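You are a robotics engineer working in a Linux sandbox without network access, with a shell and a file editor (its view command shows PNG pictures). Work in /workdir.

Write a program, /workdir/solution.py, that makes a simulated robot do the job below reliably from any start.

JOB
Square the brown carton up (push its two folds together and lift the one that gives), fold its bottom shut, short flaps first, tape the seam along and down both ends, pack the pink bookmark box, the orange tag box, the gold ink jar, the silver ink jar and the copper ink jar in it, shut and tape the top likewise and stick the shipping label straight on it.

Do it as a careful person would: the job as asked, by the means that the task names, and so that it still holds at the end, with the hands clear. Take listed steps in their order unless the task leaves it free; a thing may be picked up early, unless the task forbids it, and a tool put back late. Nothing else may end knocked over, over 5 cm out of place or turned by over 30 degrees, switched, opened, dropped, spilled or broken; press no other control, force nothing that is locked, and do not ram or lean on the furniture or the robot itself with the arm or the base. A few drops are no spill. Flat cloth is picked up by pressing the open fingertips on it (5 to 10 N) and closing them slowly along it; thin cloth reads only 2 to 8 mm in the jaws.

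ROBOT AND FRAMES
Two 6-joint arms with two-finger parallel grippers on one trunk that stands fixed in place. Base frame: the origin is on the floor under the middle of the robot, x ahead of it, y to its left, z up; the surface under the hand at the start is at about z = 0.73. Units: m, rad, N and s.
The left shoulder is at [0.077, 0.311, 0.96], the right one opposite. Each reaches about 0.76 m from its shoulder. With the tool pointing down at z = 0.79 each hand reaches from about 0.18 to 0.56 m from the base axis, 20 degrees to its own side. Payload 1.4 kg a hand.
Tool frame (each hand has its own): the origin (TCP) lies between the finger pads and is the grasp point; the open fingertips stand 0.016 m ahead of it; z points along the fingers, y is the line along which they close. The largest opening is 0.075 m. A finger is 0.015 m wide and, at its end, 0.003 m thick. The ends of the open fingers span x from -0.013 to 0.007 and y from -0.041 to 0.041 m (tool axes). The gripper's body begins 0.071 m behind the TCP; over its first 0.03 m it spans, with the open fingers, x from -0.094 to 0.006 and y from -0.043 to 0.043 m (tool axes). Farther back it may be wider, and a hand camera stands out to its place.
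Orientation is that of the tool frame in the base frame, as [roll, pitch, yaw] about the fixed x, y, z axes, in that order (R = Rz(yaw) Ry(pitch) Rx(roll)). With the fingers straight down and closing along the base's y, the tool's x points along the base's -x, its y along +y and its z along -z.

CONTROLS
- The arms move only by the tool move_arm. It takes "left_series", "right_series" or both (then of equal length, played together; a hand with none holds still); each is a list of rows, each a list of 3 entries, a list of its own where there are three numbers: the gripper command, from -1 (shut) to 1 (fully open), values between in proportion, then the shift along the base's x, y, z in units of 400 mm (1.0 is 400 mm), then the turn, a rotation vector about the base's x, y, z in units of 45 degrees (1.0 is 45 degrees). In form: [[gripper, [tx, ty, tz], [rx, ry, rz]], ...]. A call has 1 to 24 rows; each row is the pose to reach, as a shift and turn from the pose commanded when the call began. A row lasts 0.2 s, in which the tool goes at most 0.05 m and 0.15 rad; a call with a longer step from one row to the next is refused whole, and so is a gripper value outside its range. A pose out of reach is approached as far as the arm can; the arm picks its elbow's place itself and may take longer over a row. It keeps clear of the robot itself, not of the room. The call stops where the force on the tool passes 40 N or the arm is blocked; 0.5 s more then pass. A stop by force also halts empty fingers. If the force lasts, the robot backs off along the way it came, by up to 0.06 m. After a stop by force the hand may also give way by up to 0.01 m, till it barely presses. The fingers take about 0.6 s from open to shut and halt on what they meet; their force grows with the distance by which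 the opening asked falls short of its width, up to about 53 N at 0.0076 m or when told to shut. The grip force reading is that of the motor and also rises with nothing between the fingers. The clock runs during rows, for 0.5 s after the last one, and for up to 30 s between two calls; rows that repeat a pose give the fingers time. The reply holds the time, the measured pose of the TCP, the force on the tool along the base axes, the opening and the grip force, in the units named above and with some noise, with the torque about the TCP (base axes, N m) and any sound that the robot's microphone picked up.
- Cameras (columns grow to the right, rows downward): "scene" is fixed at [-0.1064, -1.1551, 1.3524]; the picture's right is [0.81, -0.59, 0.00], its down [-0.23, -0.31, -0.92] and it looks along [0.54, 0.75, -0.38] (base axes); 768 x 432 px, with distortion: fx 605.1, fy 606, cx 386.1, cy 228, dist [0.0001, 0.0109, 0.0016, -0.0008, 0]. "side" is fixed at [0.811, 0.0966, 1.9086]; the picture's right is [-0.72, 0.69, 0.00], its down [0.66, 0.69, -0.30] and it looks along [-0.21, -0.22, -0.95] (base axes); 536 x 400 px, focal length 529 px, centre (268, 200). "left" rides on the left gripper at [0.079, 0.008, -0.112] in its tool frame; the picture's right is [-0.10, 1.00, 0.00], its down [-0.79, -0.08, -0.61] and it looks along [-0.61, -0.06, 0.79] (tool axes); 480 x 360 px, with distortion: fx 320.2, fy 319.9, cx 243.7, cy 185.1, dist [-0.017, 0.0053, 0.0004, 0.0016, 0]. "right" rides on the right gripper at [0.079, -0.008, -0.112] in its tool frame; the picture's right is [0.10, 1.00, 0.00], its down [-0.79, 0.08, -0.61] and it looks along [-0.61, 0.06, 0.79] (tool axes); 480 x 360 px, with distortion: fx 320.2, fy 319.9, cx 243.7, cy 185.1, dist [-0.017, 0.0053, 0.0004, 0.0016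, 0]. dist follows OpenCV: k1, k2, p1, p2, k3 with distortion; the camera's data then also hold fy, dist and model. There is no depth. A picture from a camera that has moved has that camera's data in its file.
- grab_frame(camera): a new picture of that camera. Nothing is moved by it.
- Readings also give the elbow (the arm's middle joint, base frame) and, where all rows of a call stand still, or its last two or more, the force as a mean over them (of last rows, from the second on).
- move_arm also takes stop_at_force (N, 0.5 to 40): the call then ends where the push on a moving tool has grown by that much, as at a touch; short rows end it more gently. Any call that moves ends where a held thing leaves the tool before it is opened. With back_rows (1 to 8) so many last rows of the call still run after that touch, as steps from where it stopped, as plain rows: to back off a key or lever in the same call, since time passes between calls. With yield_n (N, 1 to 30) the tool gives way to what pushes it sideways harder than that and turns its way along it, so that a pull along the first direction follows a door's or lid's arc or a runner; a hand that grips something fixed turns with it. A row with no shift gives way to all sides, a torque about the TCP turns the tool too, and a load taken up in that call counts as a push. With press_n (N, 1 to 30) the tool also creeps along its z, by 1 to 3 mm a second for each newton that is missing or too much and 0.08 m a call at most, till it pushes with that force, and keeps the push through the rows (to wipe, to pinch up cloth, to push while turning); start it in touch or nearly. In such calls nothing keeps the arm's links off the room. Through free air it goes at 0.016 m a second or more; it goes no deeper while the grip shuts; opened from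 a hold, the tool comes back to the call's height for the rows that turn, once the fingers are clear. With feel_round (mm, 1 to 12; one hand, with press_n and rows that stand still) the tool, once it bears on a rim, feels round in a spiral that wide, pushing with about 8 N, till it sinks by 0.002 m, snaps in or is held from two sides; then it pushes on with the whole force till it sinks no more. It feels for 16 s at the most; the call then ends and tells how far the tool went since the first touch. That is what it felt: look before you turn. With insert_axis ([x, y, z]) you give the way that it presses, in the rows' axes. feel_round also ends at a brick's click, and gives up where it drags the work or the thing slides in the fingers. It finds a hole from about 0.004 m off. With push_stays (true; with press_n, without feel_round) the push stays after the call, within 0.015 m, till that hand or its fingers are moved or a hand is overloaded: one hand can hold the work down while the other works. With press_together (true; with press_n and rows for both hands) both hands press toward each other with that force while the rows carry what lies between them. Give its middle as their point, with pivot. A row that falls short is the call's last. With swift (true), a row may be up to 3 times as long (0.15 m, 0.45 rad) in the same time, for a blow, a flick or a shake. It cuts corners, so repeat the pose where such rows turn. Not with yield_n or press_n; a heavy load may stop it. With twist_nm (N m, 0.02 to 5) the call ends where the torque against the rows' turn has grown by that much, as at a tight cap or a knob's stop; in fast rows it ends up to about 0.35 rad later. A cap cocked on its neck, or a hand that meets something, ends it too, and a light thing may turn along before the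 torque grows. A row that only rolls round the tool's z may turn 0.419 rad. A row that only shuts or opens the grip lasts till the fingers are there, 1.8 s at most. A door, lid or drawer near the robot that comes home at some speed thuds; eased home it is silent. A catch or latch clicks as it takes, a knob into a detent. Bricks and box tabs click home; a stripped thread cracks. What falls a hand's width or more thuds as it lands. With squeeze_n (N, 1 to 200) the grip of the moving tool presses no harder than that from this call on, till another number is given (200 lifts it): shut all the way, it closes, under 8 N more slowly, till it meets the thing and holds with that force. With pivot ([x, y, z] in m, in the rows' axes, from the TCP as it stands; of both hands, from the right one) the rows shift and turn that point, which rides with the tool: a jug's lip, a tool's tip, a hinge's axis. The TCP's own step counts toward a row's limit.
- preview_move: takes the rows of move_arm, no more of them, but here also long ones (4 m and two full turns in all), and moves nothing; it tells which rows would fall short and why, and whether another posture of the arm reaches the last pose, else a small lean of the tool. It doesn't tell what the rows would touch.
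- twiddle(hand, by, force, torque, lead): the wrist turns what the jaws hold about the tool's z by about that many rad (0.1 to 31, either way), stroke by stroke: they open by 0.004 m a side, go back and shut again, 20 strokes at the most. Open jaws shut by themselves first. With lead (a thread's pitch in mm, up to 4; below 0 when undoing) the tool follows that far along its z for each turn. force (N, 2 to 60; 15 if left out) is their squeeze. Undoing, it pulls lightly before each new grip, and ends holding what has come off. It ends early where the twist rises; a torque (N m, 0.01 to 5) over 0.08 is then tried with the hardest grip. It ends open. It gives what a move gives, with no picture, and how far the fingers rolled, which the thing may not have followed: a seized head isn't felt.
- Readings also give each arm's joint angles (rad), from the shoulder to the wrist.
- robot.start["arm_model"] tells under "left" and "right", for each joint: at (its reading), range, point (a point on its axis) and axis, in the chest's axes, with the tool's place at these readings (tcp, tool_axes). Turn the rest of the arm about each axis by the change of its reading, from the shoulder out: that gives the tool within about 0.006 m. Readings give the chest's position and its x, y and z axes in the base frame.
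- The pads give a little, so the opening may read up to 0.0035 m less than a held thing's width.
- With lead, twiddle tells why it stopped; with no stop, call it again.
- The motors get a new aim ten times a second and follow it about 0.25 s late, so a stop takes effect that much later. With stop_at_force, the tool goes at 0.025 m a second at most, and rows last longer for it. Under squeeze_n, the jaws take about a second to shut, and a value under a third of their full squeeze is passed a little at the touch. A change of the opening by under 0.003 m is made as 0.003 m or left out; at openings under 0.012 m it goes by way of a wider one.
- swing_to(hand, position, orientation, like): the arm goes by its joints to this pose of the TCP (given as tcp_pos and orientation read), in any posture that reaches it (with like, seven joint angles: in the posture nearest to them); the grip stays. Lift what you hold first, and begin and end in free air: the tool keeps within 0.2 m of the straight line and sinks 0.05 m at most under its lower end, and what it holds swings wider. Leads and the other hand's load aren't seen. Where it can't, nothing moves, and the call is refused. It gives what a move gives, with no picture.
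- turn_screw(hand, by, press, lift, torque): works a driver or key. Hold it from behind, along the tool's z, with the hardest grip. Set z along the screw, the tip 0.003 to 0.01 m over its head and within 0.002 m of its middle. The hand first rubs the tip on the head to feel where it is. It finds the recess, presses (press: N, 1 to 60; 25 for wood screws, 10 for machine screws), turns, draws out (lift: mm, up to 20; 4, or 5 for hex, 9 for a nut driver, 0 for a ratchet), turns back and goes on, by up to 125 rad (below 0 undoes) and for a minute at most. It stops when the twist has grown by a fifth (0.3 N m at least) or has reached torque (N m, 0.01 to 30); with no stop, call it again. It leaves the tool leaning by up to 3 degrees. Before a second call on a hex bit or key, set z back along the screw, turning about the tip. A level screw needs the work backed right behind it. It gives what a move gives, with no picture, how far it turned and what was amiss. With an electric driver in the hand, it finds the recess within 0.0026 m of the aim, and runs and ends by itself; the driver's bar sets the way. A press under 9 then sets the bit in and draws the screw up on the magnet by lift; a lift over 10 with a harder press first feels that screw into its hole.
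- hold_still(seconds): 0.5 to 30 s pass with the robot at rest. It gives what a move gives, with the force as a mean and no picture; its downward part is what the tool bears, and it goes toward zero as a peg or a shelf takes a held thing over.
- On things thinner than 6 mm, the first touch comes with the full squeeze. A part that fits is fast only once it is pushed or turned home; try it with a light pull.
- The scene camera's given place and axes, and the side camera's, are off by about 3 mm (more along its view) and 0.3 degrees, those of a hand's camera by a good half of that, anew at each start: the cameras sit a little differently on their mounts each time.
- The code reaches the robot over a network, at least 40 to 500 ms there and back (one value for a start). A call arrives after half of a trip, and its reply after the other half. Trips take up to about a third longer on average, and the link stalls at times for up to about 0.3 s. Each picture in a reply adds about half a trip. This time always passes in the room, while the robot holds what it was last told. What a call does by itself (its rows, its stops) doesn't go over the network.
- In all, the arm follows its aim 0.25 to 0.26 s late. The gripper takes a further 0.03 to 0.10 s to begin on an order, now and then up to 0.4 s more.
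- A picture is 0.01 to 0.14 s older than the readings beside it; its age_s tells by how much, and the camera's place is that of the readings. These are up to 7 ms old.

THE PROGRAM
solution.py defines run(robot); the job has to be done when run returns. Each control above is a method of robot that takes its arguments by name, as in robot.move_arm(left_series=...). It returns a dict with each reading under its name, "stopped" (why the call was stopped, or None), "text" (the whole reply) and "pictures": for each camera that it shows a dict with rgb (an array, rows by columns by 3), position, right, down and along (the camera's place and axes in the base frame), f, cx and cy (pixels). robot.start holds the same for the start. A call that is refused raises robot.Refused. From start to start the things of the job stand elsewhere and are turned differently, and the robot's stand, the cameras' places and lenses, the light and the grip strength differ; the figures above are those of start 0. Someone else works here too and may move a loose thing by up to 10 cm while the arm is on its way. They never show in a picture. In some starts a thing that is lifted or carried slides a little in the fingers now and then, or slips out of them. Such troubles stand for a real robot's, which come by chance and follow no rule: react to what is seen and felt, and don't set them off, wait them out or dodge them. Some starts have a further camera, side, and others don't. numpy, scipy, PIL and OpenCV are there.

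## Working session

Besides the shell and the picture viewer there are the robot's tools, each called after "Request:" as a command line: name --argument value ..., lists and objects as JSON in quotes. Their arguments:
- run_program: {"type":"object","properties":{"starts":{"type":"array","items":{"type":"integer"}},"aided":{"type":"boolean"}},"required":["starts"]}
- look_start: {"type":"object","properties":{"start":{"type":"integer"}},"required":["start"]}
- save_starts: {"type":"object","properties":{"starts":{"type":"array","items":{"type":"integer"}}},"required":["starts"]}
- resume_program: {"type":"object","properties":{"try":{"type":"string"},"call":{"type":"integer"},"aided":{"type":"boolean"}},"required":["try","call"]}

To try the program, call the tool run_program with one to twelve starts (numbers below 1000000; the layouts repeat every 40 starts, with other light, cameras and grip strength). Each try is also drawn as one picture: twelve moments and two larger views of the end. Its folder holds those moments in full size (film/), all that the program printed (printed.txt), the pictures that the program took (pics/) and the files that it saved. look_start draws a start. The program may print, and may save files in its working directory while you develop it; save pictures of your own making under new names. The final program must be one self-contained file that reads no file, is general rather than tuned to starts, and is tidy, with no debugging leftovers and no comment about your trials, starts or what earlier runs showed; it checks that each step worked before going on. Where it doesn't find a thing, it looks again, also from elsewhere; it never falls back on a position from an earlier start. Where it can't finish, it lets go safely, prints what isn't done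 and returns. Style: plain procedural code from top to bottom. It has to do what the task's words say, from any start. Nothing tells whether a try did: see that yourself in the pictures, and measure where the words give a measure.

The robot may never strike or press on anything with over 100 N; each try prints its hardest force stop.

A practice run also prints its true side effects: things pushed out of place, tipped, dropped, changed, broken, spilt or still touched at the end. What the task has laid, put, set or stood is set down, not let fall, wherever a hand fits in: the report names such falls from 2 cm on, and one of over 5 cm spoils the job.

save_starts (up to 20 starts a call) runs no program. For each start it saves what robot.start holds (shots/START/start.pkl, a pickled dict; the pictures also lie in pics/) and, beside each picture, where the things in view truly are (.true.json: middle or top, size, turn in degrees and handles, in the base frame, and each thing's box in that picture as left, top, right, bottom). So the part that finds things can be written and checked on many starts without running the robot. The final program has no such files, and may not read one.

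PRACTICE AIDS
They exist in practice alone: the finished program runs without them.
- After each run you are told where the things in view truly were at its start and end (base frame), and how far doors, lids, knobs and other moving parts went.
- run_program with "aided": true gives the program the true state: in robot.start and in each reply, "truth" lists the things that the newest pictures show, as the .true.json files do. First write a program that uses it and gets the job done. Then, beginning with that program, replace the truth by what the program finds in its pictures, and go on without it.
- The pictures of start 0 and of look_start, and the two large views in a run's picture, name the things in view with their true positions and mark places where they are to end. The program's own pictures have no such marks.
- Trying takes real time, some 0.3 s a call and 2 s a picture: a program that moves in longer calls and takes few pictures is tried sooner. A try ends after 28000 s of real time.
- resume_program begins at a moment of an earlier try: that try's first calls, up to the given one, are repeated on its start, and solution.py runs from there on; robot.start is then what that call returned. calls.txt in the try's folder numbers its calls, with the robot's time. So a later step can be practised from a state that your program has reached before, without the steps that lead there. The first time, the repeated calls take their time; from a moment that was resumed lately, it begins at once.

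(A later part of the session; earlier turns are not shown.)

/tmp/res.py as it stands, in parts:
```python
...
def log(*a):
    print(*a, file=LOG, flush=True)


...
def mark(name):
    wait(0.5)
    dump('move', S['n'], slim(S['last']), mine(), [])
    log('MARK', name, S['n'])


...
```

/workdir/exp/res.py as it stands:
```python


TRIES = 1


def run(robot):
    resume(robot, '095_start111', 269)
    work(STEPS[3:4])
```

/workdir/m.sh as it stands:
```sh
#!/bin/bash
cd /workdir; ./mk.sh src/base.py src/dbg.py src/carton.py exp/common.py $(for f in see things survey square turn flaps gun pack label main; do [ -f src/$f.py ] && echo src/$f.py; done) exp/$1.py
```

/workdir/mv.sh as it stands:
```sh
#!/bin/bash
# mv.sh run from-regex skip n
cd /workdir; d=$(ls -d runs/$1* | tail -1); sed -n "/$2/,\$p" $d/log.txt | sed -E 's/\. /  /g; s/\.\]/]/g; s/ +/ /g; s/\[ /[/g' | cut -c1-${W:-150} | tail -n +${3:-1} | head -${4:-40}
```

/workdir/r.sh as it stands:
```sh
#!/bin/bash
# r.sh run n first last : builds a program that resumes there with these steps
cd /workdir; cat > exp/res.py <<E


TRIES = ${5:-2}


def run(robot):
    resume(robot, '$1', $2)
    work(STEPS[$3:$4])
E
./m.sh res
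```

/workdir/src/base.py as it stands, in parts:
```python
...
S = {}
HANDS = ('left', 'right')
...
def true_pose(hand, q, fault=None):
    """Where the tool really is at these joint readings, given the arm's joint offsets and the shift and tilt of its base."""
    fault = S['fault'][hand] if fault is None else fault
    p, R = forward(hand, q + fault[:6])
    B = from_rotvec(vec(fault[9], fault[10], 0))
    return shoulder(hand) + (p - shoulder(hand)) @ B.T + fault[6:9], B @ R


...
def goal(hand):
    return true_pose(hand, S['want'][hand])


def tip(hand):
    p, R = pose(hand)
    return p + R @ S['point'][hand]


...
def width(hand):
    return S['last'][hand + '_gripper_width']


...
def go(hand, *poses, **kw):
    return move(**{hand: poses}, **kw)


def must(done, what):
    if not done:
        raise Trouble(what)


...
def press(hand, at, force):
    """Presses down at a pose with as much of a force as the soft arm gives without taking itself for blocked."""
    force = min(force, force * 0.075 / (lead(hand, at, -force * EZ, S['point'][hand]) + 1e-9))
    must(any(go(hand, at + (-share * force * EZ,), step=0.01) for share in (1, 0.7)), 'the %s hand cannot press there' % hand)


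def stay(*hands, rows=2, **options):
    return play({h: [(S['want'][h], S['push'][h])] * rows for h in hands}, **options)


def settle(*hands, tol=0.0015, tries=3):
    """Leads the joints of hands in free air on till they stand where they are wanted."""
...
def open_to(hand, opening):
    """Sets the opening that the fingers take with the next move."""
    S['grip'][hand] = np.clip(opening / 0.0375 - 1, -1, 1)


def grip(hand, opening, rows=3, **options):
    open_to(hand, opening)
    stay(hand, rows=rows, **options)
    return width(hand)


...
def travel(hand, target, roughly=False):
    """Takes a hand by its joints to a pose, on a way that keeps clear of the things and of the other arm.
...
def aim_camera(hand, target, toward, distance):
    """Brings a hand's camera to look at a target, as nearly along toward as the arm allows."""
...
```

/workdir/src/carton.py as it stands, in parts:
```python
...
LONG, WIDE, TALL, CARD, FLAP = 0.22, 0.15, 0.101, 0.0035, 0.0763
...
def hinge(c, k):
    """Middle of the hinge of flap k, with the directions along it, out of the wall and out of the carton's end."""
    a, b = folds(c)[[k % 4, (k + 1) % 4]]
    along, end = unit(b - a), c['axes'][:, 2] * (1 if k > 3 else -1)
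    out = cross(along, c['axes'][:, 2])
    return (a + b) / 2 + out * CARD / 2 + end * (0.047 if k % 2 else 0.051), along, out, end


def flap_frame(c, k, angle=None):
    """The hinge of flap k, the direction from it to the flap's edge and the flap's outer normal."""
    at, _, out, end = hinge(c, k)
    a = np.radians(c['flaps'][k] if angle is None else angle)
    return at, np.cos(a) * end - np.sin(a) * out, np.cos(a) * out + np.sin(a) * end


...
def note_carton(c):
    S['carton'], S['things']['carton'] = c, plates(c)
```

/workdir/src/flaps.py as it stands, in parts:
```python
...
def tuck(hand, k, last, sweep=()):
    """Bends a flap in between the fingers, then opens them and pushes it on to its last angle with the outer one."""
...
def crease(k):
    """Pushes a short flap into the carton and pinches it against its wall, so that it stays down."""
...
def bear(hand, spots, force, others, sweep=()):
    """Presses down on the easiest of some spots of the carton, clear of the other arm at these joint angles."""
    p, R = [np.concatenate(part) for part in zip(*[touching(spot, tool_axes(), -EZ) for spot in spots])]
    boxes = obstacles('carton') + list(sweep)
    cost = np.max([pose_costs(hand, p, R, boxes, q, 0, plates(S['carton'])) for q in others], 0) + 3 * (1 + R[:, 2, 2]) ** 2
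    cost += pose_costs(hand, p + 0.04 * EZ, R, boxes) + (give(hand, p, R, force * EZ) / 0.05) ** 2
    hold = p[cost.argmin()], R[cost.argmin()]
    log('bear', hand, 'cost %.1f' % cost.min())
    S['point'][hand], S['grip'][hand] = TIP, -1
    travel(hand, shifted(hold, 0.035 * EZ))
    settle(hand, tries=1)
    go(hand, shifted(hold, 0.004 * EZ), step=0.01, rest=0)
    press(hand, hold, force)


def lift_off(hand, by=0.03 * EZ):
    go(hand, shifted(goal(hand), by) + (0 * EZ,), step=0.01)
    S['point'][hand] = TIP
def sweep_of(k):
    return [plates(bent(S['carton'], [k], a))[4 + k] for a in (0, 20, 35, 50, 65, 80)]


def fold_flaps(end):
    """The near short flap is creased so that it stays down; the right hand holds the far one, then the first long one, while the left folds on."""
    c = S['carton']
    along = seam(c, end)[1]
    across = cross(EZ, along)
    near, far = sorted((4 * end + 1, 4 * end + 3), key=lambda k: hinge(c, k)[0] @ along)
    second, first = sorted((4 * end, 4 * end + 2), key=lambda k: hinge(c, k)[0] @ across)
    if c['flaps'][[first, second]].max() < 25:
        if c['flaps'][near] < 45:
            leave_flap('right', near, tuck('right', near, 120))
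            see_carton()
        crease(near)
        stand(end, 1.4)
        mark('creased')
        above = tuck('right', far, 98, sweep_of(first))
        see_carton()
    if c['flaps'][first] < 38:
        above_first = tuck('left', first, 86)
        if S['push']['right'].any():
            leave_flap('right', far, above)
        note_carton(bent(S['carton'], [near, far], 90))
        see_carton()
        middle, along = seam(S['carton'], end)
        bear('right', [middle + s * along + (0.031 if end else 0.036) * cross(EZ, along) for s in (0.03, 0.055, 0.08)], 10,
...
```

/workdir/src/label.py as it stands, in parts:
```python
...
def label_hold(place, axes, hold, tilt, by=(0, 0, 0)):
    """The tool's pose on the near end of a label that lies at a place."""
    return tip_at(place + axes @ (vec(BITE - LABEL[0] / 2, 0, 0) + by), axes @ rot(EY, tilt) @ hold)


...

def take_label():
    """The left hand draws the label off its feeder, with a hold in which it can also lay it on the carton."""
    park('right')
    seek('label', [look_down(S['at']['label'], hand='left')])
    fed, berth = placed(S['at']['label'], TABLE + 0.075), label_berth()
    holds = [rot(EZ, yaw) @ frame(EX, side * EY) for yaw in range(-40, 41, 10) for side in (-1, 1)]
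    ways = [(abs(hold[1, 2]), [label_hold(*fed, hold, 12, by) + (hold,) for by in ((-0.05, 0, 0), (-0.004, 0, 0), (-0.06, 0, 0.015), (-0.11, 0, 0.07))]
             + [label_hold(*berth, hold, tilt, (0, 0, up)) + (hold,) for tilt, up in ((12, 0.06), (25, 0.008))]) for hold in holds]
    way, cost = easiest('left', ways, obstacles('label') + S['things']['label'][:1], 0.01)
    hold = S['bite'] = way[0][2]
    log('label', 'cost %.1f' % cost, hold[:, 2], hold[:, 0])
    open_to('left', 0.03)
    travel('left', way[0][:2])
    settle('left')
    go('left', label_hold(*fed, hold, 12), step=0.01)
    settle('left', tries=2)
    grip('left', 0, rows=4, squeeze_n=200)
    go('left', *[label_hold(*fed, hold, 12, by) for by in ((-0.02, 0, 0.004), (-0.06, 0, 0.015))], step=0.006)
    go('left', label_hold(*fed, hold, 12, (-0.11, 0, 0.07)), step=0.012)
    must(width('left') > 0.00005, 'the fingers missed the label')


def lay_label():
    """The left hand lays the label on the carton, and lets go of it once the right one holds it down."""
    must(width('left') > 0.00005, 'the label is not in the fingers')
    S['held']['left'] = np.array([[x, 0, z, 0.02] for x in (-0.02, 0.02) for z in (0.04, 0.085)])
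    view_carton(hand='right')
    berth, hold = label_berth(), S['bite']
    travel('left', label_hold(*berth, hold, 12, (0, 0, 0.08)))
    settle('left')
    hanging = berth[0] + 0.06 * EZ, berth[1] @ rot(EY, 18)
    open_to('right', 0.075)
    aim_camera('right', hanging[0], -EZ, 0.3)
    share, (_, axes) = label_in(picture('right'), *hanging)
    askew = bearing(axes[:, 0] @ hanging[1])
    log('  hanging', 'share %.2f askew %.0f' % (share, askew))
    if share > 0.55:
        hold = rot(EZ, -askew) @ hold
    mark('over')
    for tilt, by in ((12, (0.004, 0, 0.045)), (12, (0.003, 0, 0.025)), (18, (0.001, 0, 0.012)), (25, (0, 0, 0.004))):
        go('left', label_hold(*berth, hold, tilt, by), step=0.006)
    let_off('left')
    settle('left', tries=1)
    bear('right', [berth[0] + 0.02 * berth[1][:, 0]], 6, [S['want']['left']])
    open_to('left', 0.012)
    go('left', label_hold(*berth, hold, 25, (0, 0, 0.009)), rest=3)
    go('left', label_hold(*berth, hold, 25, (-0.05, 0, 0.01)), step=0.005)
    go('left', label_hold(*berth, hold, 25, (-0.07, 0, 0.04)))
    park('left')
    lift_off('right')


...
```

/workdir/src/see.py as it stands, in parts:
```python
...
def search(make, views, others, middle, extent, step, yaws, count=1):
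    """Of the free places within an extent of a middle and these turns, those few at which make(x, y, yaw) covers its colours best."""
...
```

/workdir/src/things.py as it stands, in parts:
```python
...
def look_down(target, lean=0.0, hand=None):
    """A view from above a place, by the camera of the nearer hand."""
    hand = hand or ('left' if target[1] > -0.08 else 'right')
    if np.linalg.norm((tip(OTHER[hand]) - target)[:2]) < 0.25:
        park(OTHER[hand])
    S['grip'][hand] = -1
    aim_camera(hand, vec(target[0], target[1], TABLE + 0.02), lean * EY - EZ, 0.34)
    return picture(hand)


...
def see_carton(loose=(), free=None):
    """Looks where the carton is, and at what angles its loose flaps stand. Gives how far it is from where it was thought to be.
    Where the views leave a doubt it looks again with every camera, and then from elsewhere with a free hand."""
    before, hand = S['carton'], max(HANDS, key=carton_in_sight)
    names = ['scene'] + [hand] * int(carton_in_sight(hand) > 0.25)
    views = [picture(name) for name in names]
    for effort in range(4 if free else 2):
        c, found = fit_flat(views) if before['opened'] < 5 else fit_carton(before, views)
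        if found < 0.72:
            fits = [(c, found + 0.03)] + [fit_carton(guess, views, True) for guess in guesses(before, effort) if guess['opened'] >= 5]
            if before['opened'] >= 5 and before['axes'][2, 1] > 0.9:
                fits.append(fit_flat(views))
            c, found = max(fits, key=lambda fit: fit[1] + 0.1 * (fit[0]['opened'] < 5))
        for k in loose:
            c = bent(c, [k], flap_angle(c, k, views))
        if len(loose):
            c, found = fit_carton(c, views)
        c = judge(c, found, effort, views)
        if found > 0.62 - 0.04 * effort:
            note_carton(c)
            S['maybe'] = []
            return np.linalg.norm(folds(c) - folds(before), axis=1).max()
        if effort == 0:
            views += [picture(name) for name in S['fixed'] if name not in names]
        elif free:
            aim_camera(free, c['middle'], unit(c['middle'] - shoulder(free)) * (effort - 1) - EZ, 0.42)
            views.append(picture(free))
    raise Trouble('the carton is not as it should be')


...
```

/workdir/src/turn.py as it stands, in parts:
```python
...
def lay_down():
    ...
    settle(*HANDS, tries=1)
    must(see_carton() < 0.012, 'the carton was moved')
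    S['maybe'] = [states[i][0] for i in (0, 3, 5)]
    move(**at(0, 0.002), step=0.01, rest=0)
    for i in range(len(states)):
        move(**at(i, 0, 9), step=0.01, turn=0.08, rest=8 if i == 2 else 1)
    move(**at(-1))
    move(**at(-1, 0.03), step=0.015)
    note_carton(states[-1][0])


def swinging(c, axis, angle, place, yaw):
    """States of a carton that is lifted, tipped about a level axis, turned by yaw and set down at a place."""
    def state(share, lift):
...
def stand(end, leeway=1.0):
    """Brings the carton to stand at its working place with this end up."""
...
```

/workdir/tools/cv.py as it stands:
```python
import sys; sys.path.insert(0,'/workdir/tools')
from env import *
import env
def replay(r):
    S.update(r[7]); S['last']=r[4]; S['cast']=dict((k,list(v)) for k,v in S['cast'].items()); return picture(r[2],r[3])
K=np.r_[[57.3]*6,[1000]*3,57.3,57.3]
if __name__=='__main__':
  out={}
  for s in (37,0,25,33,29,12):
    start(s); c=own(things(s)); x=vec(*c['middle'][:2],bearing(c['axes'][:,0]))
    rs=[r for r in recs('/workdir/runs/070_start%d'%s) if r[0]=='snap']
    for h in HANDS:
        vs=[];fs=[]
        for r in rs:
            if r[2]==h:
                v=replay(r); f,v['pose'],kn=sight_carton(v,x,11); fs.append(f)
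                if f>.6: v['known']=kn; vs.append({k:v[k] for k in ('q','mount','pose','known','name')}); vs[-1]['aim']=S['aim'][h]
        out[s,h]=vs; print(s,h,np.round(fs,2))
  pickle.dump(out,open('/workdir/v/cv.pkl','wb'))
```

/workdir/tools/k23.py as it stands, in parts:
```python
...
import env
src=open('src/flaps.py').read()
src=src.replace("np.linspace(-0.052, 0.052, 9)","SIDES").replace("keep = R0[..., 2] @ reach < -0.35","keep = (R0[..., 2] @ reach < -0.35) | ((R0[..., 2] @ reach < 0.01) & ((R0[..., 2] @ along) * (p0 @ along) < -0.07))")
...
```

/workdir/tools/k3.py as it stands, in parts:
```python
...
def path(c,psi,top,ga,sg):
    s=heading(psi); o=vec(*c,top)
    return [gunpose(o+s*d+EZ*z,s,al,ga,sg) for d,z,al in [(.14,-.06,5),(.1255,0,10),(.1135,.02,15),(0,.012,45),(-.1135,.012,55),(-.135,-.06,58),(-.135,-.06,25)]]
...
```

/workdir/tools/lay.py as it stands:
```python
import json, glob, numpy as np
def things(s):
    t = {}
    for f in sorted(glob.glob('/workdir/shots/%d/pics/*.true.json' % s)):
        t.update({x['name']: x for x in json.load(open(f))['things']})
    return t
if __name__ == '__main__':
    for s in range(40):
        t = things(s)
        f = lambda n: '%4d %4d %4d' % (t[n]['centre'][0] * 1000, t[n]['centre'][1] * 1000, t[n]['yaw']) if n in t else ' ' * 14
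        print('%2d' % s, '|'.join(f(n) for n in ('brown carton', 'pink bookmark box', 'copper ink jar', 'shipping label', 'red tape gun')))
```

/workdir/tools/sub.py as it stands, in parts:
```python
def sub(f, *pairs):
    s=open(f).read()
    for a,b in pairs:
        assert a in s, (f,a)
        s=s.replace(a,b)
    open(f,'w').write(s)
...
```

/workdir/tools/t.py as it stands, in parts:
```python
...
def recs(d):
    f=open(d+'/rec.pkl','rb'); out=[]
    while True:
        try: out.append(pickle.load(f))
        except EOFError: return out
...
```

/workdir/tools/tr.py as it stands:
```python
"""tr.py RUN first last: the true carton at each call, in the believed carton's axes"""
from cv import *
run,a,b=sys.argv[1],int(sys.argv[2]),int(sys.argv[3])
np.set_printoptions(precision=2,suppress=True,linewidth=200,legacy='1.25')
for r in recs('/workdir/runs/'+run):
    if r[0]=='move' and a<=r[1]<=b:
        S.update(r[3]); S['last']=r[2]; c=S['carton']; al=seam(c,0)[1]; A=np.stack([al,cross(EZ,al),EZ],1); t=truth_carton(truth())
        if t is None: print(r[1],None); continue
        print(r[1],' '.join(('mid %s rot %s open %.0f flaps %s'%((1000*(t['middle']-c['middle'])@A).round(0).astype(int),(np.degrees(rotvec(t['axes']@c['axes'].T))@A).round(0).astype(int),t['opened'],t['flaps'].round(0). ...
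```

```bash
cd /workdir && W=170 ./mv.sh 110_start288 'MARK shut' 1 95 | grep -v "travel\|aim" | cut -c1-150; grep -n -B22 -A3 "TROUBLE.*not as it should" runs/110_start314/log.txt | sed -E 's/\. /  /g; s/\.\]/]/g; s/ +/ /g; s/\[ /[/g' | cut -c1-200
```

```text
MARK shut 289
 #290 r [486 -602 854] e [66 45 56] F [-0 0 1] w50.1/0 
 #291 r [415 -645 798] e [-5 3 0] F [-1 0 1] w50.1/0 
 #292 r [422 -647 802] e [2 -0 4] F [-4 5 0] w50.1/0 
 fit gun [0.4636 -0.5674 42.6693] found 0.85 doubt 1.8 [('right', 1154)] ERR 2 1 -0
 #294 r [424 -638 758] e [2 2 -0] F [-2 2 0] w50.1/0 
 #295 r [425 -640 744] e [3 0 1] F [-0 2 2] w50.1/0 
 #296 r [423 -641 745] e [1 -1 2] F [-3 6 1] w50.1/0 
 #297 r [422 -640 746] e [0 -0 3] F [-2 4 1] w21.9/55 
 #298 r [423 -639 777] e [1 1 -6] F [1 -0 -6] w21.9/54 
 #299 r [536 -339 991] e [-29 -36 76] F [1 -1 -5] w21.9/55 
 #300 r [568 -301 909] e [4 2 -7] F [3 -2 -2] w21.9/55 
 #301 r [553 -296 851] e [-0 -2 2] F [-1 -0 -3] w21.9/55 
 #302 r [554 -295 850] e [2 -1 1] F [-5 4 -6] w21.9/54 
 #303 r [539 -281 843] e [2 -0 -8] F [5 -2 -3] w21.9/55 
 #304 r [534 -276 851] e [5 -1 -8] F [9 -6 -2] w21.9/55 
 ! heard: rip
 off 4 [4 2 -8]
 #305 r [533 -275 868] e [3 0 -6] F [1 -2 -6] w21.9/55 
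 ! heard: rip
 off 19 [2 2 -6]
 #306 r [533 -276 887] e [2 0 0] F [-0 -0 -8] w21.9/55 
 ! heard: rip
 off 31 [2 2 0]
 #307 r [535 -276 890] e [4 -0 -2] F [9 -6 -3] w21.9/55 
 edge -18 past -20 sunk -4 False
 #308 r [534 -276 894] e [4 -0 -3] F [2 -2 -7] w21.9/55 
 edge -13 past -17 sunk -3 False
 #309 r [534 -276 894] e [3 0 -7] F [2 -2 -7] w21.9/55 
 edge -9 past -16 sunk -3 False
 #310 r [526 -270 911] e [-5 6 5] F [-0 -1 -3] w21.9/55 
 ! heard: rip
 edge -4 past 1 sunk 8 False
 #311 r [510 -260 915] e [-21 16 5] F [0 0 -4] w21.9/55 
 edge 0 past 5 sunk 26 True
 #312 r [499 -249 914] e [-19 13 -1] F [3 -1 4] w21.9/55 
 ! heard: rip
 off 7 [-23 -2 -1]
 #313 r [498 -249 913] e [-13 7 -3] F [3 -2 6] w21.9/55 
 off 16 [-15 -2 -3]
 #314 r [487 -240 913] e [-9 4 -2] F [2 -2 7] w21.9/55 
 off 35 [-9 -2 -2]
 #315 r [467 -224 914] e [-1 -2 -1] F [3 -0 6] w21.9/55 
 ! heard: rip
 off 70 [0 -2 -1]
 #316 r [433 -199 914] e [-2 -3 -1] F [2 -0 6] w21.9/55 
 ! heard: rip
 off 113 [0 -4 -1]
 #317 l [367 -137 931] e [-4 0 -9] F [-0 2 -3] w51.0/0 
bear left cost 1.9
 #318 l [426 -127 947] e [-3 -0 -0] F [-5 3 -2] w0.0/18 
 #319 l [432 -125 951] e [2 1 4] F [-7 4 -1] w0.0/17 
 #320 l [431 -125 922] e [1 1 6] F [-0 -0 2] w0.0/17 
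 #321 l [431 -124 906] e [1 3 -6] F [0 1 12] w0.0/17 
MARK steady 322
 #323 r [408 -170 914] e [-3 7 -1] F [2 1 5] w21.9/55 
 ! heard: rip
 off 143 [-7 3 -1]
 #324 r [387 -153 916] e [-1 5 0] F [2 1 4] w21.9/54 
 off 173 [-4 3 0]
 #325 r [372 -142 917] e [4 0 2] F [1 -0 3] w21.9/55 
 off 198 [3 3 2]
 #326 r [365 -136 919] e [3 1 4] F [1 -1 1] w21.9/55 
 edge -18 past -20 sunk -4 False
 #327 r [361 -133 919] e [3 1 4] F [2 -2 1] w21.9/55 
 edge -13 past -16 sunk -4 False
 #328 r [347 -121 906] e [-7 10 -9] F [-1 -1 -5] w21.9/55 
 edge -9 past 3 sunk 9 False
 #329 r [347 -137 892] e [2 -14 -3] F [-2 2 -4] w21.9/55 
 near 0.009 [10 -9 -3] F [-3 0 -4]
 #330 r [347 -136 888] e [3 -12 -0] F [-3 2 -2] w21.9/55 
 near 0.015 [10 -8 -0] F [-4 0 -2]
 #331 r [348 -135 879] e [3 -11 1] F [-4 2 -3] w21.9/55 
 near 0.025 [9 -7 1] F [-4 -1 -3]
 #332 r [348 -135 868] e [3 -11 2] F [-4 1 -1] w21.9/55 
 ! heard: snap
 near 0.037 [9 -7 2] F [-4 -2 -1]
 #333 r [348 -135 854] e [3 -12 1] F [-3 2 -0] w21.9/55 
 near 0.05 [10 -7 1] F [-3 -0 -0]
 #334 r [345 -125 854] e [3 -3 1] F [1 -1 -4] w21.9/56 
 #335 r [306 -92 866] e [0 0 -2] F [2 -4 -6] w21.9/55 
 #336 r [306 -92 960] e [-0 1 2] F [1 1 -6] w21.9/55 
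 #337 l [433 -124 933] e [4 3 -8] F [-1 1 -1] w0.0/17 
heard ripripripripripripsnap
 #338 l [383 361 990] e [-2 4 0] F [2 0 2] w0.0/18 
 #339 r [636 -418 993] e [225 216 210] F [-4 0 -4] w21.9/55 
 #340 r [407 -636 785] e [-4 -2 2] F [-1 1 -3] w21.9/55 
 #341 r [409 -639 759] e [-2 -5 4] F [-0 -0 -3] w21.9/55 
 #342 r [411 -637 746] e [-1 -3 3] F [-1 -1 2] w21.9/55 
 #343 r [411 -636 746] e [-0 -2 3] F [0 -1 2] w49.8/0 
619- flat [0.4277 -0.276 -58.8621] 0.12 ERR 9 39 22
620- flat [0.3406 -0.4329 -103.4688] 0.1 ERR -78 -118 -22
621- see #388 0 ['sc', 'le'] found 0.12 [428 -276 736] yaw -59 open 2 [0 0 0 0 0 0 0 0] ERR [32 62 -104] rot [-9 -14 12] open -86 flaps [90 90 90 90 1 0 -0 -0]
622- flat [0.429 -0.276 -59.198] 0.11 ERR 11 39 22
623- flat [0.3498 -0.429 -67.4522] 0.22 ERR -68 -114 14
624- see #389 1 ['sc', 'le', 'si'] found 0.22 [350 -429 736] yaw -67 open 2 [0 0 0 0 0 0 0 0] ERR [-46 -91 -104] rot [-10 -13 3] open -86 flaps [90 90 90 90 1 0 -0 -0]
625-aim right 0.4 [0.09 0.1 -0.99] 0.357
626-travel right 0.003 [0.029 0.059]
627- #390 r [336 -415 947] e [4 18 4] F [-1 0 1] w0.0/39 
628- #391 r [328 -431 943] e [-3 2 -1] F [0 -1 1] w0.0/39 
629- flat [0.4279 -0.2736 -58.9405] 0.08 ERR 36 50 19
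630- flat [0.3395 -0.4046 -67.4382] 0.17 ERR -53 -81 10
631- see #392 2 ['sc', 'le', 'si', 'ri'] found 0.32 [350 -338 857] yaw -79 open 89 [90 90 90 90 -1 10 -1 2] ERR [-44 -14 49] rot [17 -88 1] open 1 flaps [90 90 90 90 1 0 -0 -0]
632-aim right 2.5 [0.49 -0.03 -0.87] 0.357
633-travel right 0.004 [0.059 0.034]
634- #393 r [245 -315 1035] e [-2 1 -2] F [1 -1 1] w0.0/39 
635- flat [0.4274 -0.2746 -59.0961] 0.08 ERR 33 50 20
636- flat [0.3386 -0.4033 -67.4022] 0.16 ERR -56 -79 12
637- see #394 3 ['sc', 'le', 'si', 'ri', 'ri'] found 0.41 [349 -338 857] yaw -79 open 89 [90 90 90 90 -0 0 3 2] ERR [-45 -14 49] rot [16 -88 1] open 1 flaps [90 90 90 90 1 0 -0 -0]
638-aim right 2.9 [0.67 0.19 -0.72] 0.357
639-travel right 0.006 [0.034 0.05 ]
640- #395 r [219 -367 1019] e [-1 3 2] F [1 2 -1] w0.0/39 
641:TROUBLE 396 the carton is not as it should be
642- #397 r [219 -367 1020] e [-0 4 3] F [-0 1 -2] w0.0/39 
643- #398 r [215 -368 1048] e [-4 3 1] F [-0 -2 -2] w0.0/39 
644- #399 l [367 -64 1001] e [6 -1 9] F [-0 0 -0] w0.0/40 
```

```bash
cd /workdir && W=200 ./mv.sh 110_start314 'STEP turning the carton over' 1 75 | grep -v "travel\|aim\| flat " | cut -c1-190; grep -n "tape wall\|tape top" runs/110_start288/log.txt | cut -c1-200
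```

```text
STEP turning the carton over 366 668.3
 #367 l [357 -38 1040] e [-3 -3 -1] F [-3 3 -3] w0.0/40 
 see #369 0 ['sc', 'le'] found 0.86 [428 -251 857] yaw -45 open 89 [90 90 90 90 1 1 0 1] ERR [-1 0 1] rot [0 -0 -0] open 1 flaps [90 90 90 92 1 0 -0 -0]
 #370 l [385 360 989] e [-0 2 -1] F [2 -0 2] w0.0/40 
clasp left cost 5.0
clasp right cost 8.4
 #371 l [297 -182 834] e [-1 1 -2] F [-1 2 0] w0.0/40 
 #372 l [299 -183 836] e [1 -1 1] F [-1 3 1] w0.0/40 
 #373 r [499 -380 833] e [-2 2 -2] F [0 -1 1] w0.0/39 
 #374 l [298 -183 836] e [-1 -1 1] F [-0 -2 2] w0.0/40 
 #374 r [503 -382 839] e [2 1 4] F [-2 4 1] w0.0/39 
 see #376 0 ['sc', 'le'] found 0.85 [428 -253 857] yaw -44 open 89 [90 90 90 90 1 1 0 2] ERR [-1 -2 1] rot [-0 0 0] open 0 flaps [90 90 90 92 1 0 -0 -0]
 #377 l [314 -198 839] e [-1 0 3] F [-1 3 2] w0.0/40 
 #377 r [482 -365 830] e [-3 1 -6] F [3 -4 -1] w0.0/39 
 #378 l [319 -197 841] e [3 2 5] F [-8 10 3] w0.0/40 
 #378 r [480 -360 829] e [-3 6 -6] F [9 -9 -2] w0.0/39 
 #379 l [328 -185 855] e [12 14 -21] F [1 1 -1] w0.0/40 stopped in row 6 (left hand): the arm was blocked (hand on something o
 #379 r [479 -360 871] e [-5 5 -5] F [0 -1 -0] w0.0/39 stopped in row 6 (left hand): the arm was blocked (hand on something o
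 #380 l [326 -188 874] e [10 12 -21] F [-4 6 -4] w0.0/40 
 #380 r [476 -357 892] e [-7 8 -3] F [5 -5 -1] w0.0/39 
 #381 l [339 -185 879] e [5 8 -16] F [-6 8 -0] w0.0/40 
 #381 r [472 -370 896] e [-6 9 1] F [2 -3 0] w0.0/39 
 #382 l [355 -186 889] e [2 4 -6] F [-6 10 1] w0.0/40 
 #382 r [466 -384 897] e [-4 8 2] F [2 -3 0] w0.0/39 
 #383 l [368 -204 894] e [15 -15 43] F [-2 4 2] w0.0/40 
 #383 r [457 -359 892] e [-14 33 41] F [0 -1 9] w0.0/39 
 #384 l [365 -204 888] e [11 -15 38] F [-1 2 3] w0.0/40 
 #384 r [465 -368 890] e [-6 24 39] F [-3 7 9] w0.0/39 
 #385 l [338 -164 848] e [-0 -1 -2] F [1 -2 -2] w0.0/40 
 #385 r [492 -411 885] e [6 7 35] F [-2 4 6] w0.0/39 
 #386 l [364 -63 995] e [4 -1 3] F [-2 0 -2] w0.0/40 
 see #388 0 ['sc', 'le'] found 0.12 [428 -276 736] yaw -59 open 2 [0 0 0 0 0 0 0 0] ERR [32 62 -104] rot [-9 -14 12] open -86 flaps [90 90 90 90 1 0 -0 -0]
 see #389 1 ['sc', 'le', 'si'] found 0.22 [350 -429 736] yaw -67 open 2 [0 0 0 0 0 0 0 0] ERR [-46 -91 -104] rot [-10 -13 3] open -86 flaps [90 90 90 90 1 0 -0 -0]
 #390 r [336 -415 947] e [4 18 4] F [-1 0 1] w0.0/39 
 #391 r [328 -431 943] e [-3 2 -1] F [0 -1 1] w0.0/39 
 see #392 2 ['sc', 'le', 'si', 'ri'] found 0.32 [350 -338 857] yaw -79 open 89 [90 90 90 90 -1 10 -1 2] ERR [-44 -14 49] rot [17 -88 1] open 1 flaps [90 90 90 90 1 0 -0 -0]
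 #393 r [245 -315 1035] e [-2 1 -2] F [1 -1 1] w0.0/39 
 see #394 3 ['sc', 'le', 'si', 'ri', 'ri'] found 0.41 [349 -338 857] yaw -79 open 89 [90 90 90 90 -0 0 3 2] ERR [-45 -14 49] rot [16 -88 1] open 1 flaps [90 90 90 90 1 0 -0 -0]
 #395 r [219 -367 1019] e [-1 3 2] F [1 2 -1] w0.0/39 
TROUBLE 396 the carton is not as it should be
 #397 r [219 -367 1020] e [-0 4 3] F [-0 1 -2] w0.0/39 
 #398 r [215 -368 1048] e [-4 3 1] F [-0 -2 -2] w0.0/39 
 #399 l [367 -64 1001] e [6 -1 9] F [-0 0 -0] w0.0/40 
 #400 l [364 -61 1026] e [4 2 4] F [-4 4 -4] w0.0/40 
 #401 l [387 359 990] e [2 1 -0] F [2 1 2] w0.0/40 
 #402 r [357 -438 989] e [-2 1 -1] F [-2 2 -1] w0.0/40 
STEP turning the carton over 402 749.7
 #403 l [362 -71 994] e [1 -9 2] F [-3 4 -2] w0.0/40 
557:  tape wall right [None, None]
563:  tape wall left [False, False]
758:  tape wall right [None, None]
764:  tape wall left [True, True]
765:  tape top [None, None, None, None, None, None, None, True, True, True, True, True, True, True, None, None, None, None, None, None, None]
1358:  tape wall right [None, None]
1364:  tape wall left [True, True]
1365:  tape top [True, True, True, True, True, True, True, True, True, True, True, True, True, True, None, None, None, None, None, None, None]
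```

```bash
cd /workdir && grep -h "tape wall" runs/1{09,10}_start*/log.txt | sort | uniq -c; W=200 ./mv.sh 110_start314 'STEP turning the carton over 402' 1 60 | grep -v "travel\|aim\| flat \|^ #" | cut -c1-190; python3 tools/tr.py 110_start314 377 404 | cut -c1-100
```

```text
      1   tape wall left [False, False]
      3   tape wall left [None, None]
     36   tape wall left [True, True]
      1   tape wall right [False, False]
     14   tape wall right [None, None]
     26   tape wall right [True, True]
STEP turning the carton over 402 749.7
 see #405 0 ['sc', 'le'] found 0.92 [394 -321 808] yaw -80 open 89 [90 90 90 90 0 -1 -1 -1] ERR [1 4 -0] rot [0 0 0] open 0 flaps [90 90 90 90 1 0 -0 -0]
round cost 4.4 [5]
 see #418 0 ['sc', 'le'] found 0.92 [434 -248 783] yaw 179 open 88 [90 90 90 90 1 2 -0 1] ERR [-1 1 0] rot [0 -0 -0] open 0 flaps [90 90 90 90 1 0 0 -0]
round cost 0.0 [0]
 see #430 0 ['sc', 'le'] found 0.79 [430 -246 783] yaw 129 open 88 [90 90 90 90 2 0 2 -0] ERR [-1 1 0] rot [0 -0 0] open 0 flaps [90 90 90 90 1 0 0 -0]
MARK turning the carton over 432
STEP packing the pink bookmark box 432 818.0
 see #435 0 ['sc', 'le'] found 0.79 [430 -246 783] yaw 129 open 89 [90 90 90 90 2 0 2 -0] ERR [-1 0 0] rot [0 -0 0] open 0 flaps [90 90 90 90 1 0 0 -0]
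pack pink cost 0.0 3.5
 fit pink [0.284 0.0059 89.6683] found 0.84 doubt 2.2 [('right', 635)] ERR -1 1 -0
377 mid [-1 2 -1] rot [0 0 0] open 88 flaps [90 90 90 92 1 0 0 0]  rx [-0.9  0.1  0.3] lx [ 0.2  0.7
378 mid [-1 2 -1] rot [0 0 0] open 88 flaps [90 90 90 92 1 0 0 0]  rx [-0.9  0.1  0.3] lx [ 0.2  0.7
379 mid [ 0 17 22] rot [-12 -5 -6] open 88 flaps [90 90 90 92 1 0 0 0]  rx [-0.9  0.1  0.4] lx [ 0.2
380 mid [ 0 20 29] rot [-27 -3 -7] open 88 flaps [90 90 90 92 1 0 0 0]  rx [-0.9  0.1  0.4] lx [ 0.2
381 mid [ 3 -60 -24] rot [-148 13 -12] open 88 flaps [90 90 90 90 1 0 0 0]  rx [-0.9  0.1  0.4] lx [
382 mid [ 7 -48 -34] rot [-117 19 -12] open 88 flaps [90 90 90 90 1 0 0 0]  rx [-0.9  0.1  0.4] lx [
383 mid [ -4 -82 -46] rot [-92 18 -17] open 88 flaps [90 90 90 90 1 0 0 0]  rx [-0.9  0.   0.5] lx [
384 mid [ 4 -83 -44] rot [-94 18 -17] open 88 flaps [90 90 90 90 1 0 0 0]  rx [-0.9  0.   0.4] lx [ 
385 mid [ 36 -83 -17] rot [-93 33 -8] open 88 flaps [90 90 90 90 1 0 0 0]  rx [-0.9  0.1  0.3] lx [ 
386 mid [ 35 -60 31] rot [ -8 15 -11] open 88 flaps [90 90 90 90 1 0 0 0]  rx [-0.9 -0.2  0.3] lx [-
390 mid [ 23 -55 0] rot [ 0 0 -20] open 88 flaps [90 90 90 90 1 0 0 0]  rx [ 0.6 -0.8  0.1] lx [-0.8
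391 mid [ 23 -55 0] rot [ 0 0 -20] open 88 flaps [90 90 90 90 1 0 0 0]  rx [ 0.7 -0.6  0.3] lx [-0.8
393 mid [ 23 -55 0] rot [ 0 0 -20] open 88 flaps [90 90 90 90 1 0 0 0]  rx [ 0.6 -0.7  0.4] lx [-0.8
395 mid [ 23 -55 0] rot [ 0 0 -20] open 88 flaps [90 90 90 90 1 0 0 0]  rx [-0.2 -0.9 -0.3] lx [-0.8
397 mid [ 23 -55 0] rot [ 0 0 -20] open 88 flaps [90 90 90 90 1 0 0 0]  rx [-0.2 -0.9 -0.3] lx [-0.8
398 mid [ 23 -55 0] rot [ 0 0 -20] open 88 flaps [90 90 90 90 1 0 0 0]  rx [-0.1 -0.9 -0.5] lx [-0.8
399 mid [ 23 -55 0] rot [ 0 0 -20] open 88 flaps [90 90 90 90 1 0 0 0]  rx [-0.1 -0.9 -0.5] lx [-0.8
400 mid [ 23 -55 0] rot [ 0 0 -20] open 88 flaps [90 90 90 90 1 0 0 0]  rx [-0.1 -0.9 -0.5] lx [-0.8
401 mid [ 23 -55 0] rot [ 0 0 -20] open 88 flaps [90 90 90 90 1 0 0 0]  rx [-0.1 -0.9 -0.5] lx [-0.3
402 mid [ 23 -55 0] rot [ 0 0 -20] open 88 flaps [90 90 90 90 1 0 0 0]  rx [-0.7 -0.5 -0.4] lx [-0.3
403 mid [ 23 -55 0] rot [ 0 0 -20] open 88 flaps [90 90 90 90 1 0 0 0]  rx [-0.7 -0.5 -0.4] lx [-0.8
```

```bash
cd /workdir && grep -n -B4 "tape wall right" runs/110_start288/log.txt runs/110_start310/log.txt runs/110_start316/log.txt | grep "aim\|#\|tape wall" | cut -c1-140; cat tools/sn.py
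```

```text
runs/110_start288/log.txt-554-  #350 r [ 510. -340.  972.] e [-2.  4. -6.] F [ 3. -2.  0.] w0.0/41 
runs/110_start288/log.txt-556-  #352 r [ 358. -440.  990.] e [-1. -1.  0.] F [ 2. -2.  1.] w0.0/41 
runs/110_start288/log.txt:557:  tape wall right [None, None]
runs/110_start288/log.txt-755-  #463 r [ 540. -328.  946.] e [-2.  6. -8.] F [ 4. -2.  1.] w0.0/42 
runs/110_start288/log.txt-757-  #465 r [ 359. -439.  991.] e [0. 1. 1.] F [ 3. -1.  2.] w0.0/42 
runs/110_start288/log.txt:758:  tape wall right [None, None]
runs/110_start288/log.txt-1355-  #891 r [ 522. -347.  906.] e [-3.  5. -9.] F [ 4. -4. -1.] w0.0/42 
runs/110_start288/log.txt-1357-  #893 r [ 360. -439.  990.] e [1. 0. 0.] F [ 2. -2.  2.] w0.0/42 
runs/110_start288/log.txt:1358:  tape wall right [None, None]
runs/110_start310/log.txt-529-  #330 r [ 499. -427.  941.] e [-14. -99. -52.] F [ 4. -2.  2.] w0.0/44 
runs/110_start310/log.txt-530-  #331 r [ 513. -327.  989.] e [-1.  0. -5.] F [5. 0. 2.] w0.0/43 
runs/110_start310/log.txt-532-  #333 r [ 359. -439.  990.] e [ 0.  1. -0.] F [ 2. -1.  3.] w0.0/42 
runs/110_start310/log.txt:533:  tape wall right [True, True]
runs/110_start310/log.txt-1294-  #871 r [ 516. -364.  896.] e [  8. -68.   6.] F [6. 0. 1.] w0.0/44 
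runs/110_start310/log.txt-1295-  #872 r [ 501. -295.  885.] e [-6.  1. -6.] F [5. 0. 0.] w0.0/43 
runs/110_start310/log.txt-1297-  #874 r [ 356. -439.  989.] e [-3.  0. -1.] F [ 3. -0.  2.] w0.0/43 
runs/110_start310/log.txt:1298:  tape wall right [True, True]
runs/110_start316/log.txt-535-  #335 r [ 470. -399.  954.] e [-33. -99.  -7.] F [ 5. -2.  2.] w0.0/34 
runs/110_start316/log.txt-536-  #336 r [ 502. -303.  955.] e [-1. -3. -6.] F [ 4. -0.  2.] w0.0/33 
runs/110_start316/log.txt-538-  #338 r [ 359. -440.  989.] e [-0. -1. -1.] F [ 4. -1.  2.] w0.0/34 
runs/110_start316/log.txt:539:  tape wall right [True, True]
runs/110_start316/log.txt-1280-  #863 r [ 513. -403.  885.] e [-14. -77.   1.] F [ 3. -0. -0.] w0.0/41 
runs/110_start316/log.txt-1281-  #864 r [ 520. -325.  876.] e [-7.  1. -7.] F [ 6. -2.  1.] w0.0/41 
runs/110_start316/log.txt-1283-  #866 r [ 360. -439.  990.] e [1. 0. 0.] F [ 3. -0.  2.] w0.0/40 
runs/110_start316/log.txt:1284:  tape wall right [True, True]
"""sn.py RUN name [n...] : raw snaps of a camera"""
import os
from cv import *
run,name=sys.argv[1:3]; ns=[int(a) for a in sys.argv[3:]]
ims=[]
for r in recs('/workdir/runs/'+run):
    if r[0]=='snap' and r[2] in name.split(',') and (not ns or r[1] in ns):
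        im=r[3]['rgb'][...,::-1].copy(); cv2.putText(im,'%d %s'%(r[1],r[2]),(5,25),0,.8,(0,255,255),2); ims.append(im)
mosaic(ims,int(os.environ.get('C',3)),int(os.environ.get('W',420)))
```

```bash
cd /workdir && C=3 W=400 python3 tools/sn.py 110_start288 right,left 351 354 464 467 892 895 2>&1 | tail -3
```

```text
(no output)
```

View /workdir/v/a.png

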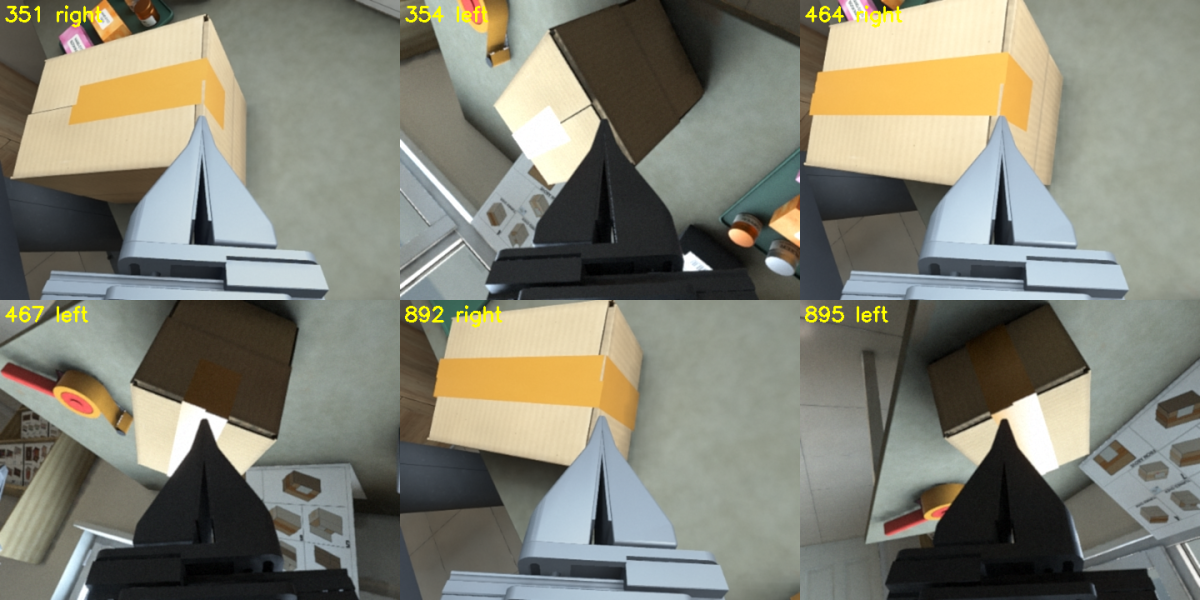

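```bash
cd /workdir && cat > tools/ff.py <<'E'
import sys,glob
sys.path.insert(0,'tools')
from env import *
for d in sorted(sum([glob.glob('runs/%s*'%a) for a in sys.argv[1:]],[])):
    out=[]; cur=None
    for r in recs('/workdir/'+d):
        if r[0]!='move': continue
        s=r[3]
        if 'carton' not in s: continue
        f=s['carton']['flaps']
        hold=s['push']['right'].any() and (np.abs(f-98)<1.5).any() and r[4]==['left'] and s['grip']['right']>-0.5
        if hold:
            S.update(s); S['last']=r[2]
            g,G=goal('right'); e=(tip('right')-g-G@S['point']['right'])*1000
            p,R=true_pose('right',S['want']['right']+S['trim']['right']); tr=(p+R@S['point']['right']-g-G@S['point']['right'])*1000
            if cur is None: cur=[r[1],tr[2],[]]
            cur[2].append(e[2])
        elif cur and r[4]==['right'] and not r[2]['stopped'] and not s['push']['right'].any():
            out.append('#%d trim %.0f e %.0f..%.0f'%(cur[0],cur[1],cur[2][0],min(cur[2]))); cur=None
    print(d[5:],' | '.join(out))
E
python3 tools/ff.py 110 109
```

```text
109_start269 #198 trim -2 e -2..-5
109_start270 #214 trim -1 e -1..-1
109_start271 #217 trim -2 e 0..-5 | #772 trim -0 e -0..-2
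109_start272 #297 trim 0 e -2..-4 | #689 trim 0 e -1..-2
109_start273 #216 trim 0 e -2..-4
109_start274 #267 trim -4 e 0..-5 | #663 trim -1 e -0..-3
109_start275 #270 trim -15 e 4..2 | #670 trim -2 e 1..-1
109_start276 #215 trim -1 e 1..-5 | #835 trim -1 e -0..-2
109_start277 #215 trim -0 e -0..-1 | #646 trim -0 e -0..-2
109_start278 #255 trim -2 e -0..-3
109_start279 #229 trim 0 e -2..-3 | #652 trim -0 e -1..-3
109_start283 #194 trim -7 e 3..-17 | #605 trim -1 e 0..-1
110_start288 #233 trim 0 e -0..-4 | #768 trim -0 e 0..-1
110_start290 #216 trim -1 e -0..-2 | #632 trim 0 e -0..-1
110_start297 #203 trim -14 e 2..-33
110_start298 #199 trim -4 e -2..-8 | #616 trim -0 e 0..0
110_start303 #255 trim -16 e 3..-26 | #651 trim -1 e 0..-1
110_start306 #239 trim -24 e 8..1 | #742 trim -6 e -3..-6
110_start309 #208 trim -3 e -1..-3 | #624 trim 0 e 1..0
110_start310 #214 trim -2 e -2..-5 | #643 trim -0 e -1..-3
110_start313 #216 trim -2 e -1..-2 | #697 trim -0 e 1..-0
110_start314 #231 trim -1 e 2..-2 | #610 trim -1 e -1..-2
110_start316 #212 trim 0 e -1..-4 | #683 trim 1 e -2..-3
110_start318 #218 trim 0 e -1..-3 | #682 trim -0 e 0..-1
```

```bash
cd /workdir && cat tools/sub.py && python3 - <<'E'
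exec(open('tools/sub.py').read())
sub('src/flaps.py',
("""    press(hand, hold, force)


def lift_off""","""    press(hand, hold, force)
    return hold


def lift_off"""),
("""def fold_flaps(end):""","""def hold_short_flap(k, sweep):
    \"\"\"The right hand folds a short flap and keeps it down, clear of a long flap's sweep. Gives the pose by which it can leave.\"\"\"
    c = S['carton']
    if c['flaps'][k] > 58:
        at, reach, _ = flap_frame(c, k, 92)
        return bear('right', [at + 0.05 * reach + side * hinge(c, k)[1] for side in (-0.045, -0.03, 0.03, 0.045)], 3, [S['want']['left']], sweep)
    above = tuck('right', k, 98, sweep)
    S['trim']['right'] *= 0
    stay('right')
    return above


def fold_flaps(end):"""),
("""        crease(near)
        stand(end, 1.4)
        mark('creased')
        above = tuck('right', far, 98, sweep_of(first))
""","""        if S['carton']['flaps'][near] < 84:
            crease(near)
            stand(end, 1.4)
        mark('creased')
        above = hold_short_flap(far, sweep_of(first))
"""))
sub('src/things.py',
("""            if before['opened'] >= 5 and before['axes'][2, 1] > 0.9:""","""            if before['opened'] >= 5 and before['axes'][2, 1] > 0.9 and before['flaps'].max() < 25:"""))
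sub('src/turn.py',
("""    note_carton(states[-1][0])


def swinging""","""    note_carton(states[-1][0])
    must(max(map(lag, HANDS)) < 0.025, 'a hand is caught on the carton')


def swinging"""))
sub('src/gun.py',
("""        S['grip'][hand] = -1
        aim_camera(hand, middle + LONG""","""        open_to(hand, 0.075)
        aim_camera(hand, middle + LONG"""))
sub('src/label.py',
("""    open_to('left', 0.03)
    travel('left', way[0][:2])
    settle('left')
    go('left', label_hold(*fed, hold, 12), step=0.01)
    settle('left', tries=2)
    grip('left', 0, rows=4, squeeze_n=200)
    go('left', *[label_hold(*fed, hold, 12, by) for by in ((-0.02, 0, 0.004), (-0.06, 0, 0.015))], step=0.006)
    go('left', label_hold(*fed, hold, 12, (-0.11, 0, 0.07)), step=0.012)
    must(width('left') > 0.00005, 'the fingers missed the label')
""","""    open_to('left', 0.02)
    travel('left', way[0][:2])
    grip('left', 0, rows=4, squeeze_n=200)
    S['empty'] = S['last']['left_finger_force']
    open_to('left', 0.042)
    for by in (-0.03, 0, 0), (0, 0, 0):
        go('left', label_hold(*fed, hold, 12, by), step=0.01)
        settle('left')
    grip('left', 0, rows=4)
    must(label_held(), 'the fingers missed the label')
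    go('left', *[label_hold(*fed, hold, 12, by) for by in ((-0.02, 0, 0.004), (-0.06, 0, 0.015))], step=0.006)
    go('left', label_hold(*fed, hold, 12, (-0.11, 0, 0.07)), step=0.012)
    must(label_held(), 'the label slipped from the fingers')
"""),
("""    must(width('left') > 0.00005, 'the label is not in the fingers')""","""    must(label_held(), 'the label is not in the fingers')"""),
("""def take_label():""","""def label_held():
    \"\"\"The label is too thin for the fingers' opening to tell, but they squeeze it harder than they do each other.\"\"\"
    return width('left') < 0.002 and S['last']['left_finger_force'] > S['empty'] + 5


def take_label():"""))
E
grep -n "lag(" src/*.py | head -20; cat > tools/ld.py <<'E'
import sys,glob,re
for f in sorted(glob.glob('runs/1[01]*_start*/log.txt')):
    L=open(f).read().split('\n')
    for i,l in enumerate(L):
        if l.startswith('clasp right'):
            j=i
            while not L[j].startswith('aim') and not L[j].startswith('TROUBLE'): j+=1
            print(f[5:17],[re.search(r'e \[(.*?)\]',x).group(1).replace('.','') for x in L[j-2:j] if ' e [' in x], 'blocked' in ''.join(L[i:j]))
E
python3 tools/ld.py | tail -26
```

```text
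def sub(f, *pairs):
    s=open(f).read()
    for a,b in pairs:
        assert a in s, (f,a)
        s=s.replace(a,b)
    open(f,'w').write(s)
def cut(f, a, b, new):
    s=open(f).read(); i=s.index(a); j=s.index(b,i+1) if b else len(s)
    open(f,'w').write(s[:i]+new+s[j:])
src/base.py:206:def lag(hand):
src/base.py:325:        off = [h for h in hands if lag(h) > tol]
src/base.py:567:    if lag(hand) > 0.018:
src/base.py:568:        log('resync', hand, lag(hand))
src/pack.py:181:        must(go('right', *stretch, step=0.013) and lag('right') < 0.02, 'the %s does not go into the carton' % TITLES[name])
src/square.py:174:        must(lag('right') < 0.022, 'the right hand has missed the fold')
src/square.py:179:            must(push(left=(4 - force) * u - 10 * EZ, right=force * u) and lag('right') < 0.03, 'the hands cannot push the folds together')
103_start257 ['  0   8 -16', '-1 -1  0'] False
103_start258 [' 12 -12  35', '-0 -1  4'] False
103_start261 ['-4  0 -4', '-0 -1  4'] False
103_start262 ['  4  11 -16', ' 0 -4  2'] False
103_start264 ['-1  1 -5', '1 0 4'] False
103_start267 ['-4  1 -5', ' 3 -1  6'] False
109_start271 ['-3  1 -7', ' 0 -0  3'] False
109_start272 ['-1  1 -5', '1 1 6'] False
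109_start274 ['  8 -13  38', ' 0 -1  9'] False
109_start275 ['-2  1 -4', '-2  0  2'] False
109_start276 [' -2   7 -14', '-1 -2  2'] False
109_start277 ['-2  4 -6', '-1  2  4'] False
109_start278 ['-4  1 -6', ' 1 -2  6'] False
109_start279 ['-3  1 -7', ' 0 -1  3'] False
109_start283 ['-5  0 -5', ' 0 -2  5'] False
110_start288 ['-3  1 -7', '-1 -1  5'] False
110_start290 ['-0  2 -6', ' 0 -0  2'] False
110_start298 ['-3  0 -3', ' 1 -0  6'] False
110_start303 ['-2  2 -6', '-1 -1  4'] False
110_start306 ['-1  1 -6', '-0 -1  2'] False
110_start309 [' -3   3 -10', ' 1  1 10'] False
110_start310 ['-4  1 -8', '0 2 3'] False
110_start313 ['-1  0 -6', ' 1 -0  4'] False
110_start314 ['-0 -1 -2', ' 6  7 35'] True
110_start316 ['-1  3 -8', '-1 -1  4'] False
110_start318 ['-3  3 -7', '-0 -1  5'] False
```

```bash
cd /workdir && ./r.sh 110_start297 230 3 4 3 && echo ok
```

```text
ok
```

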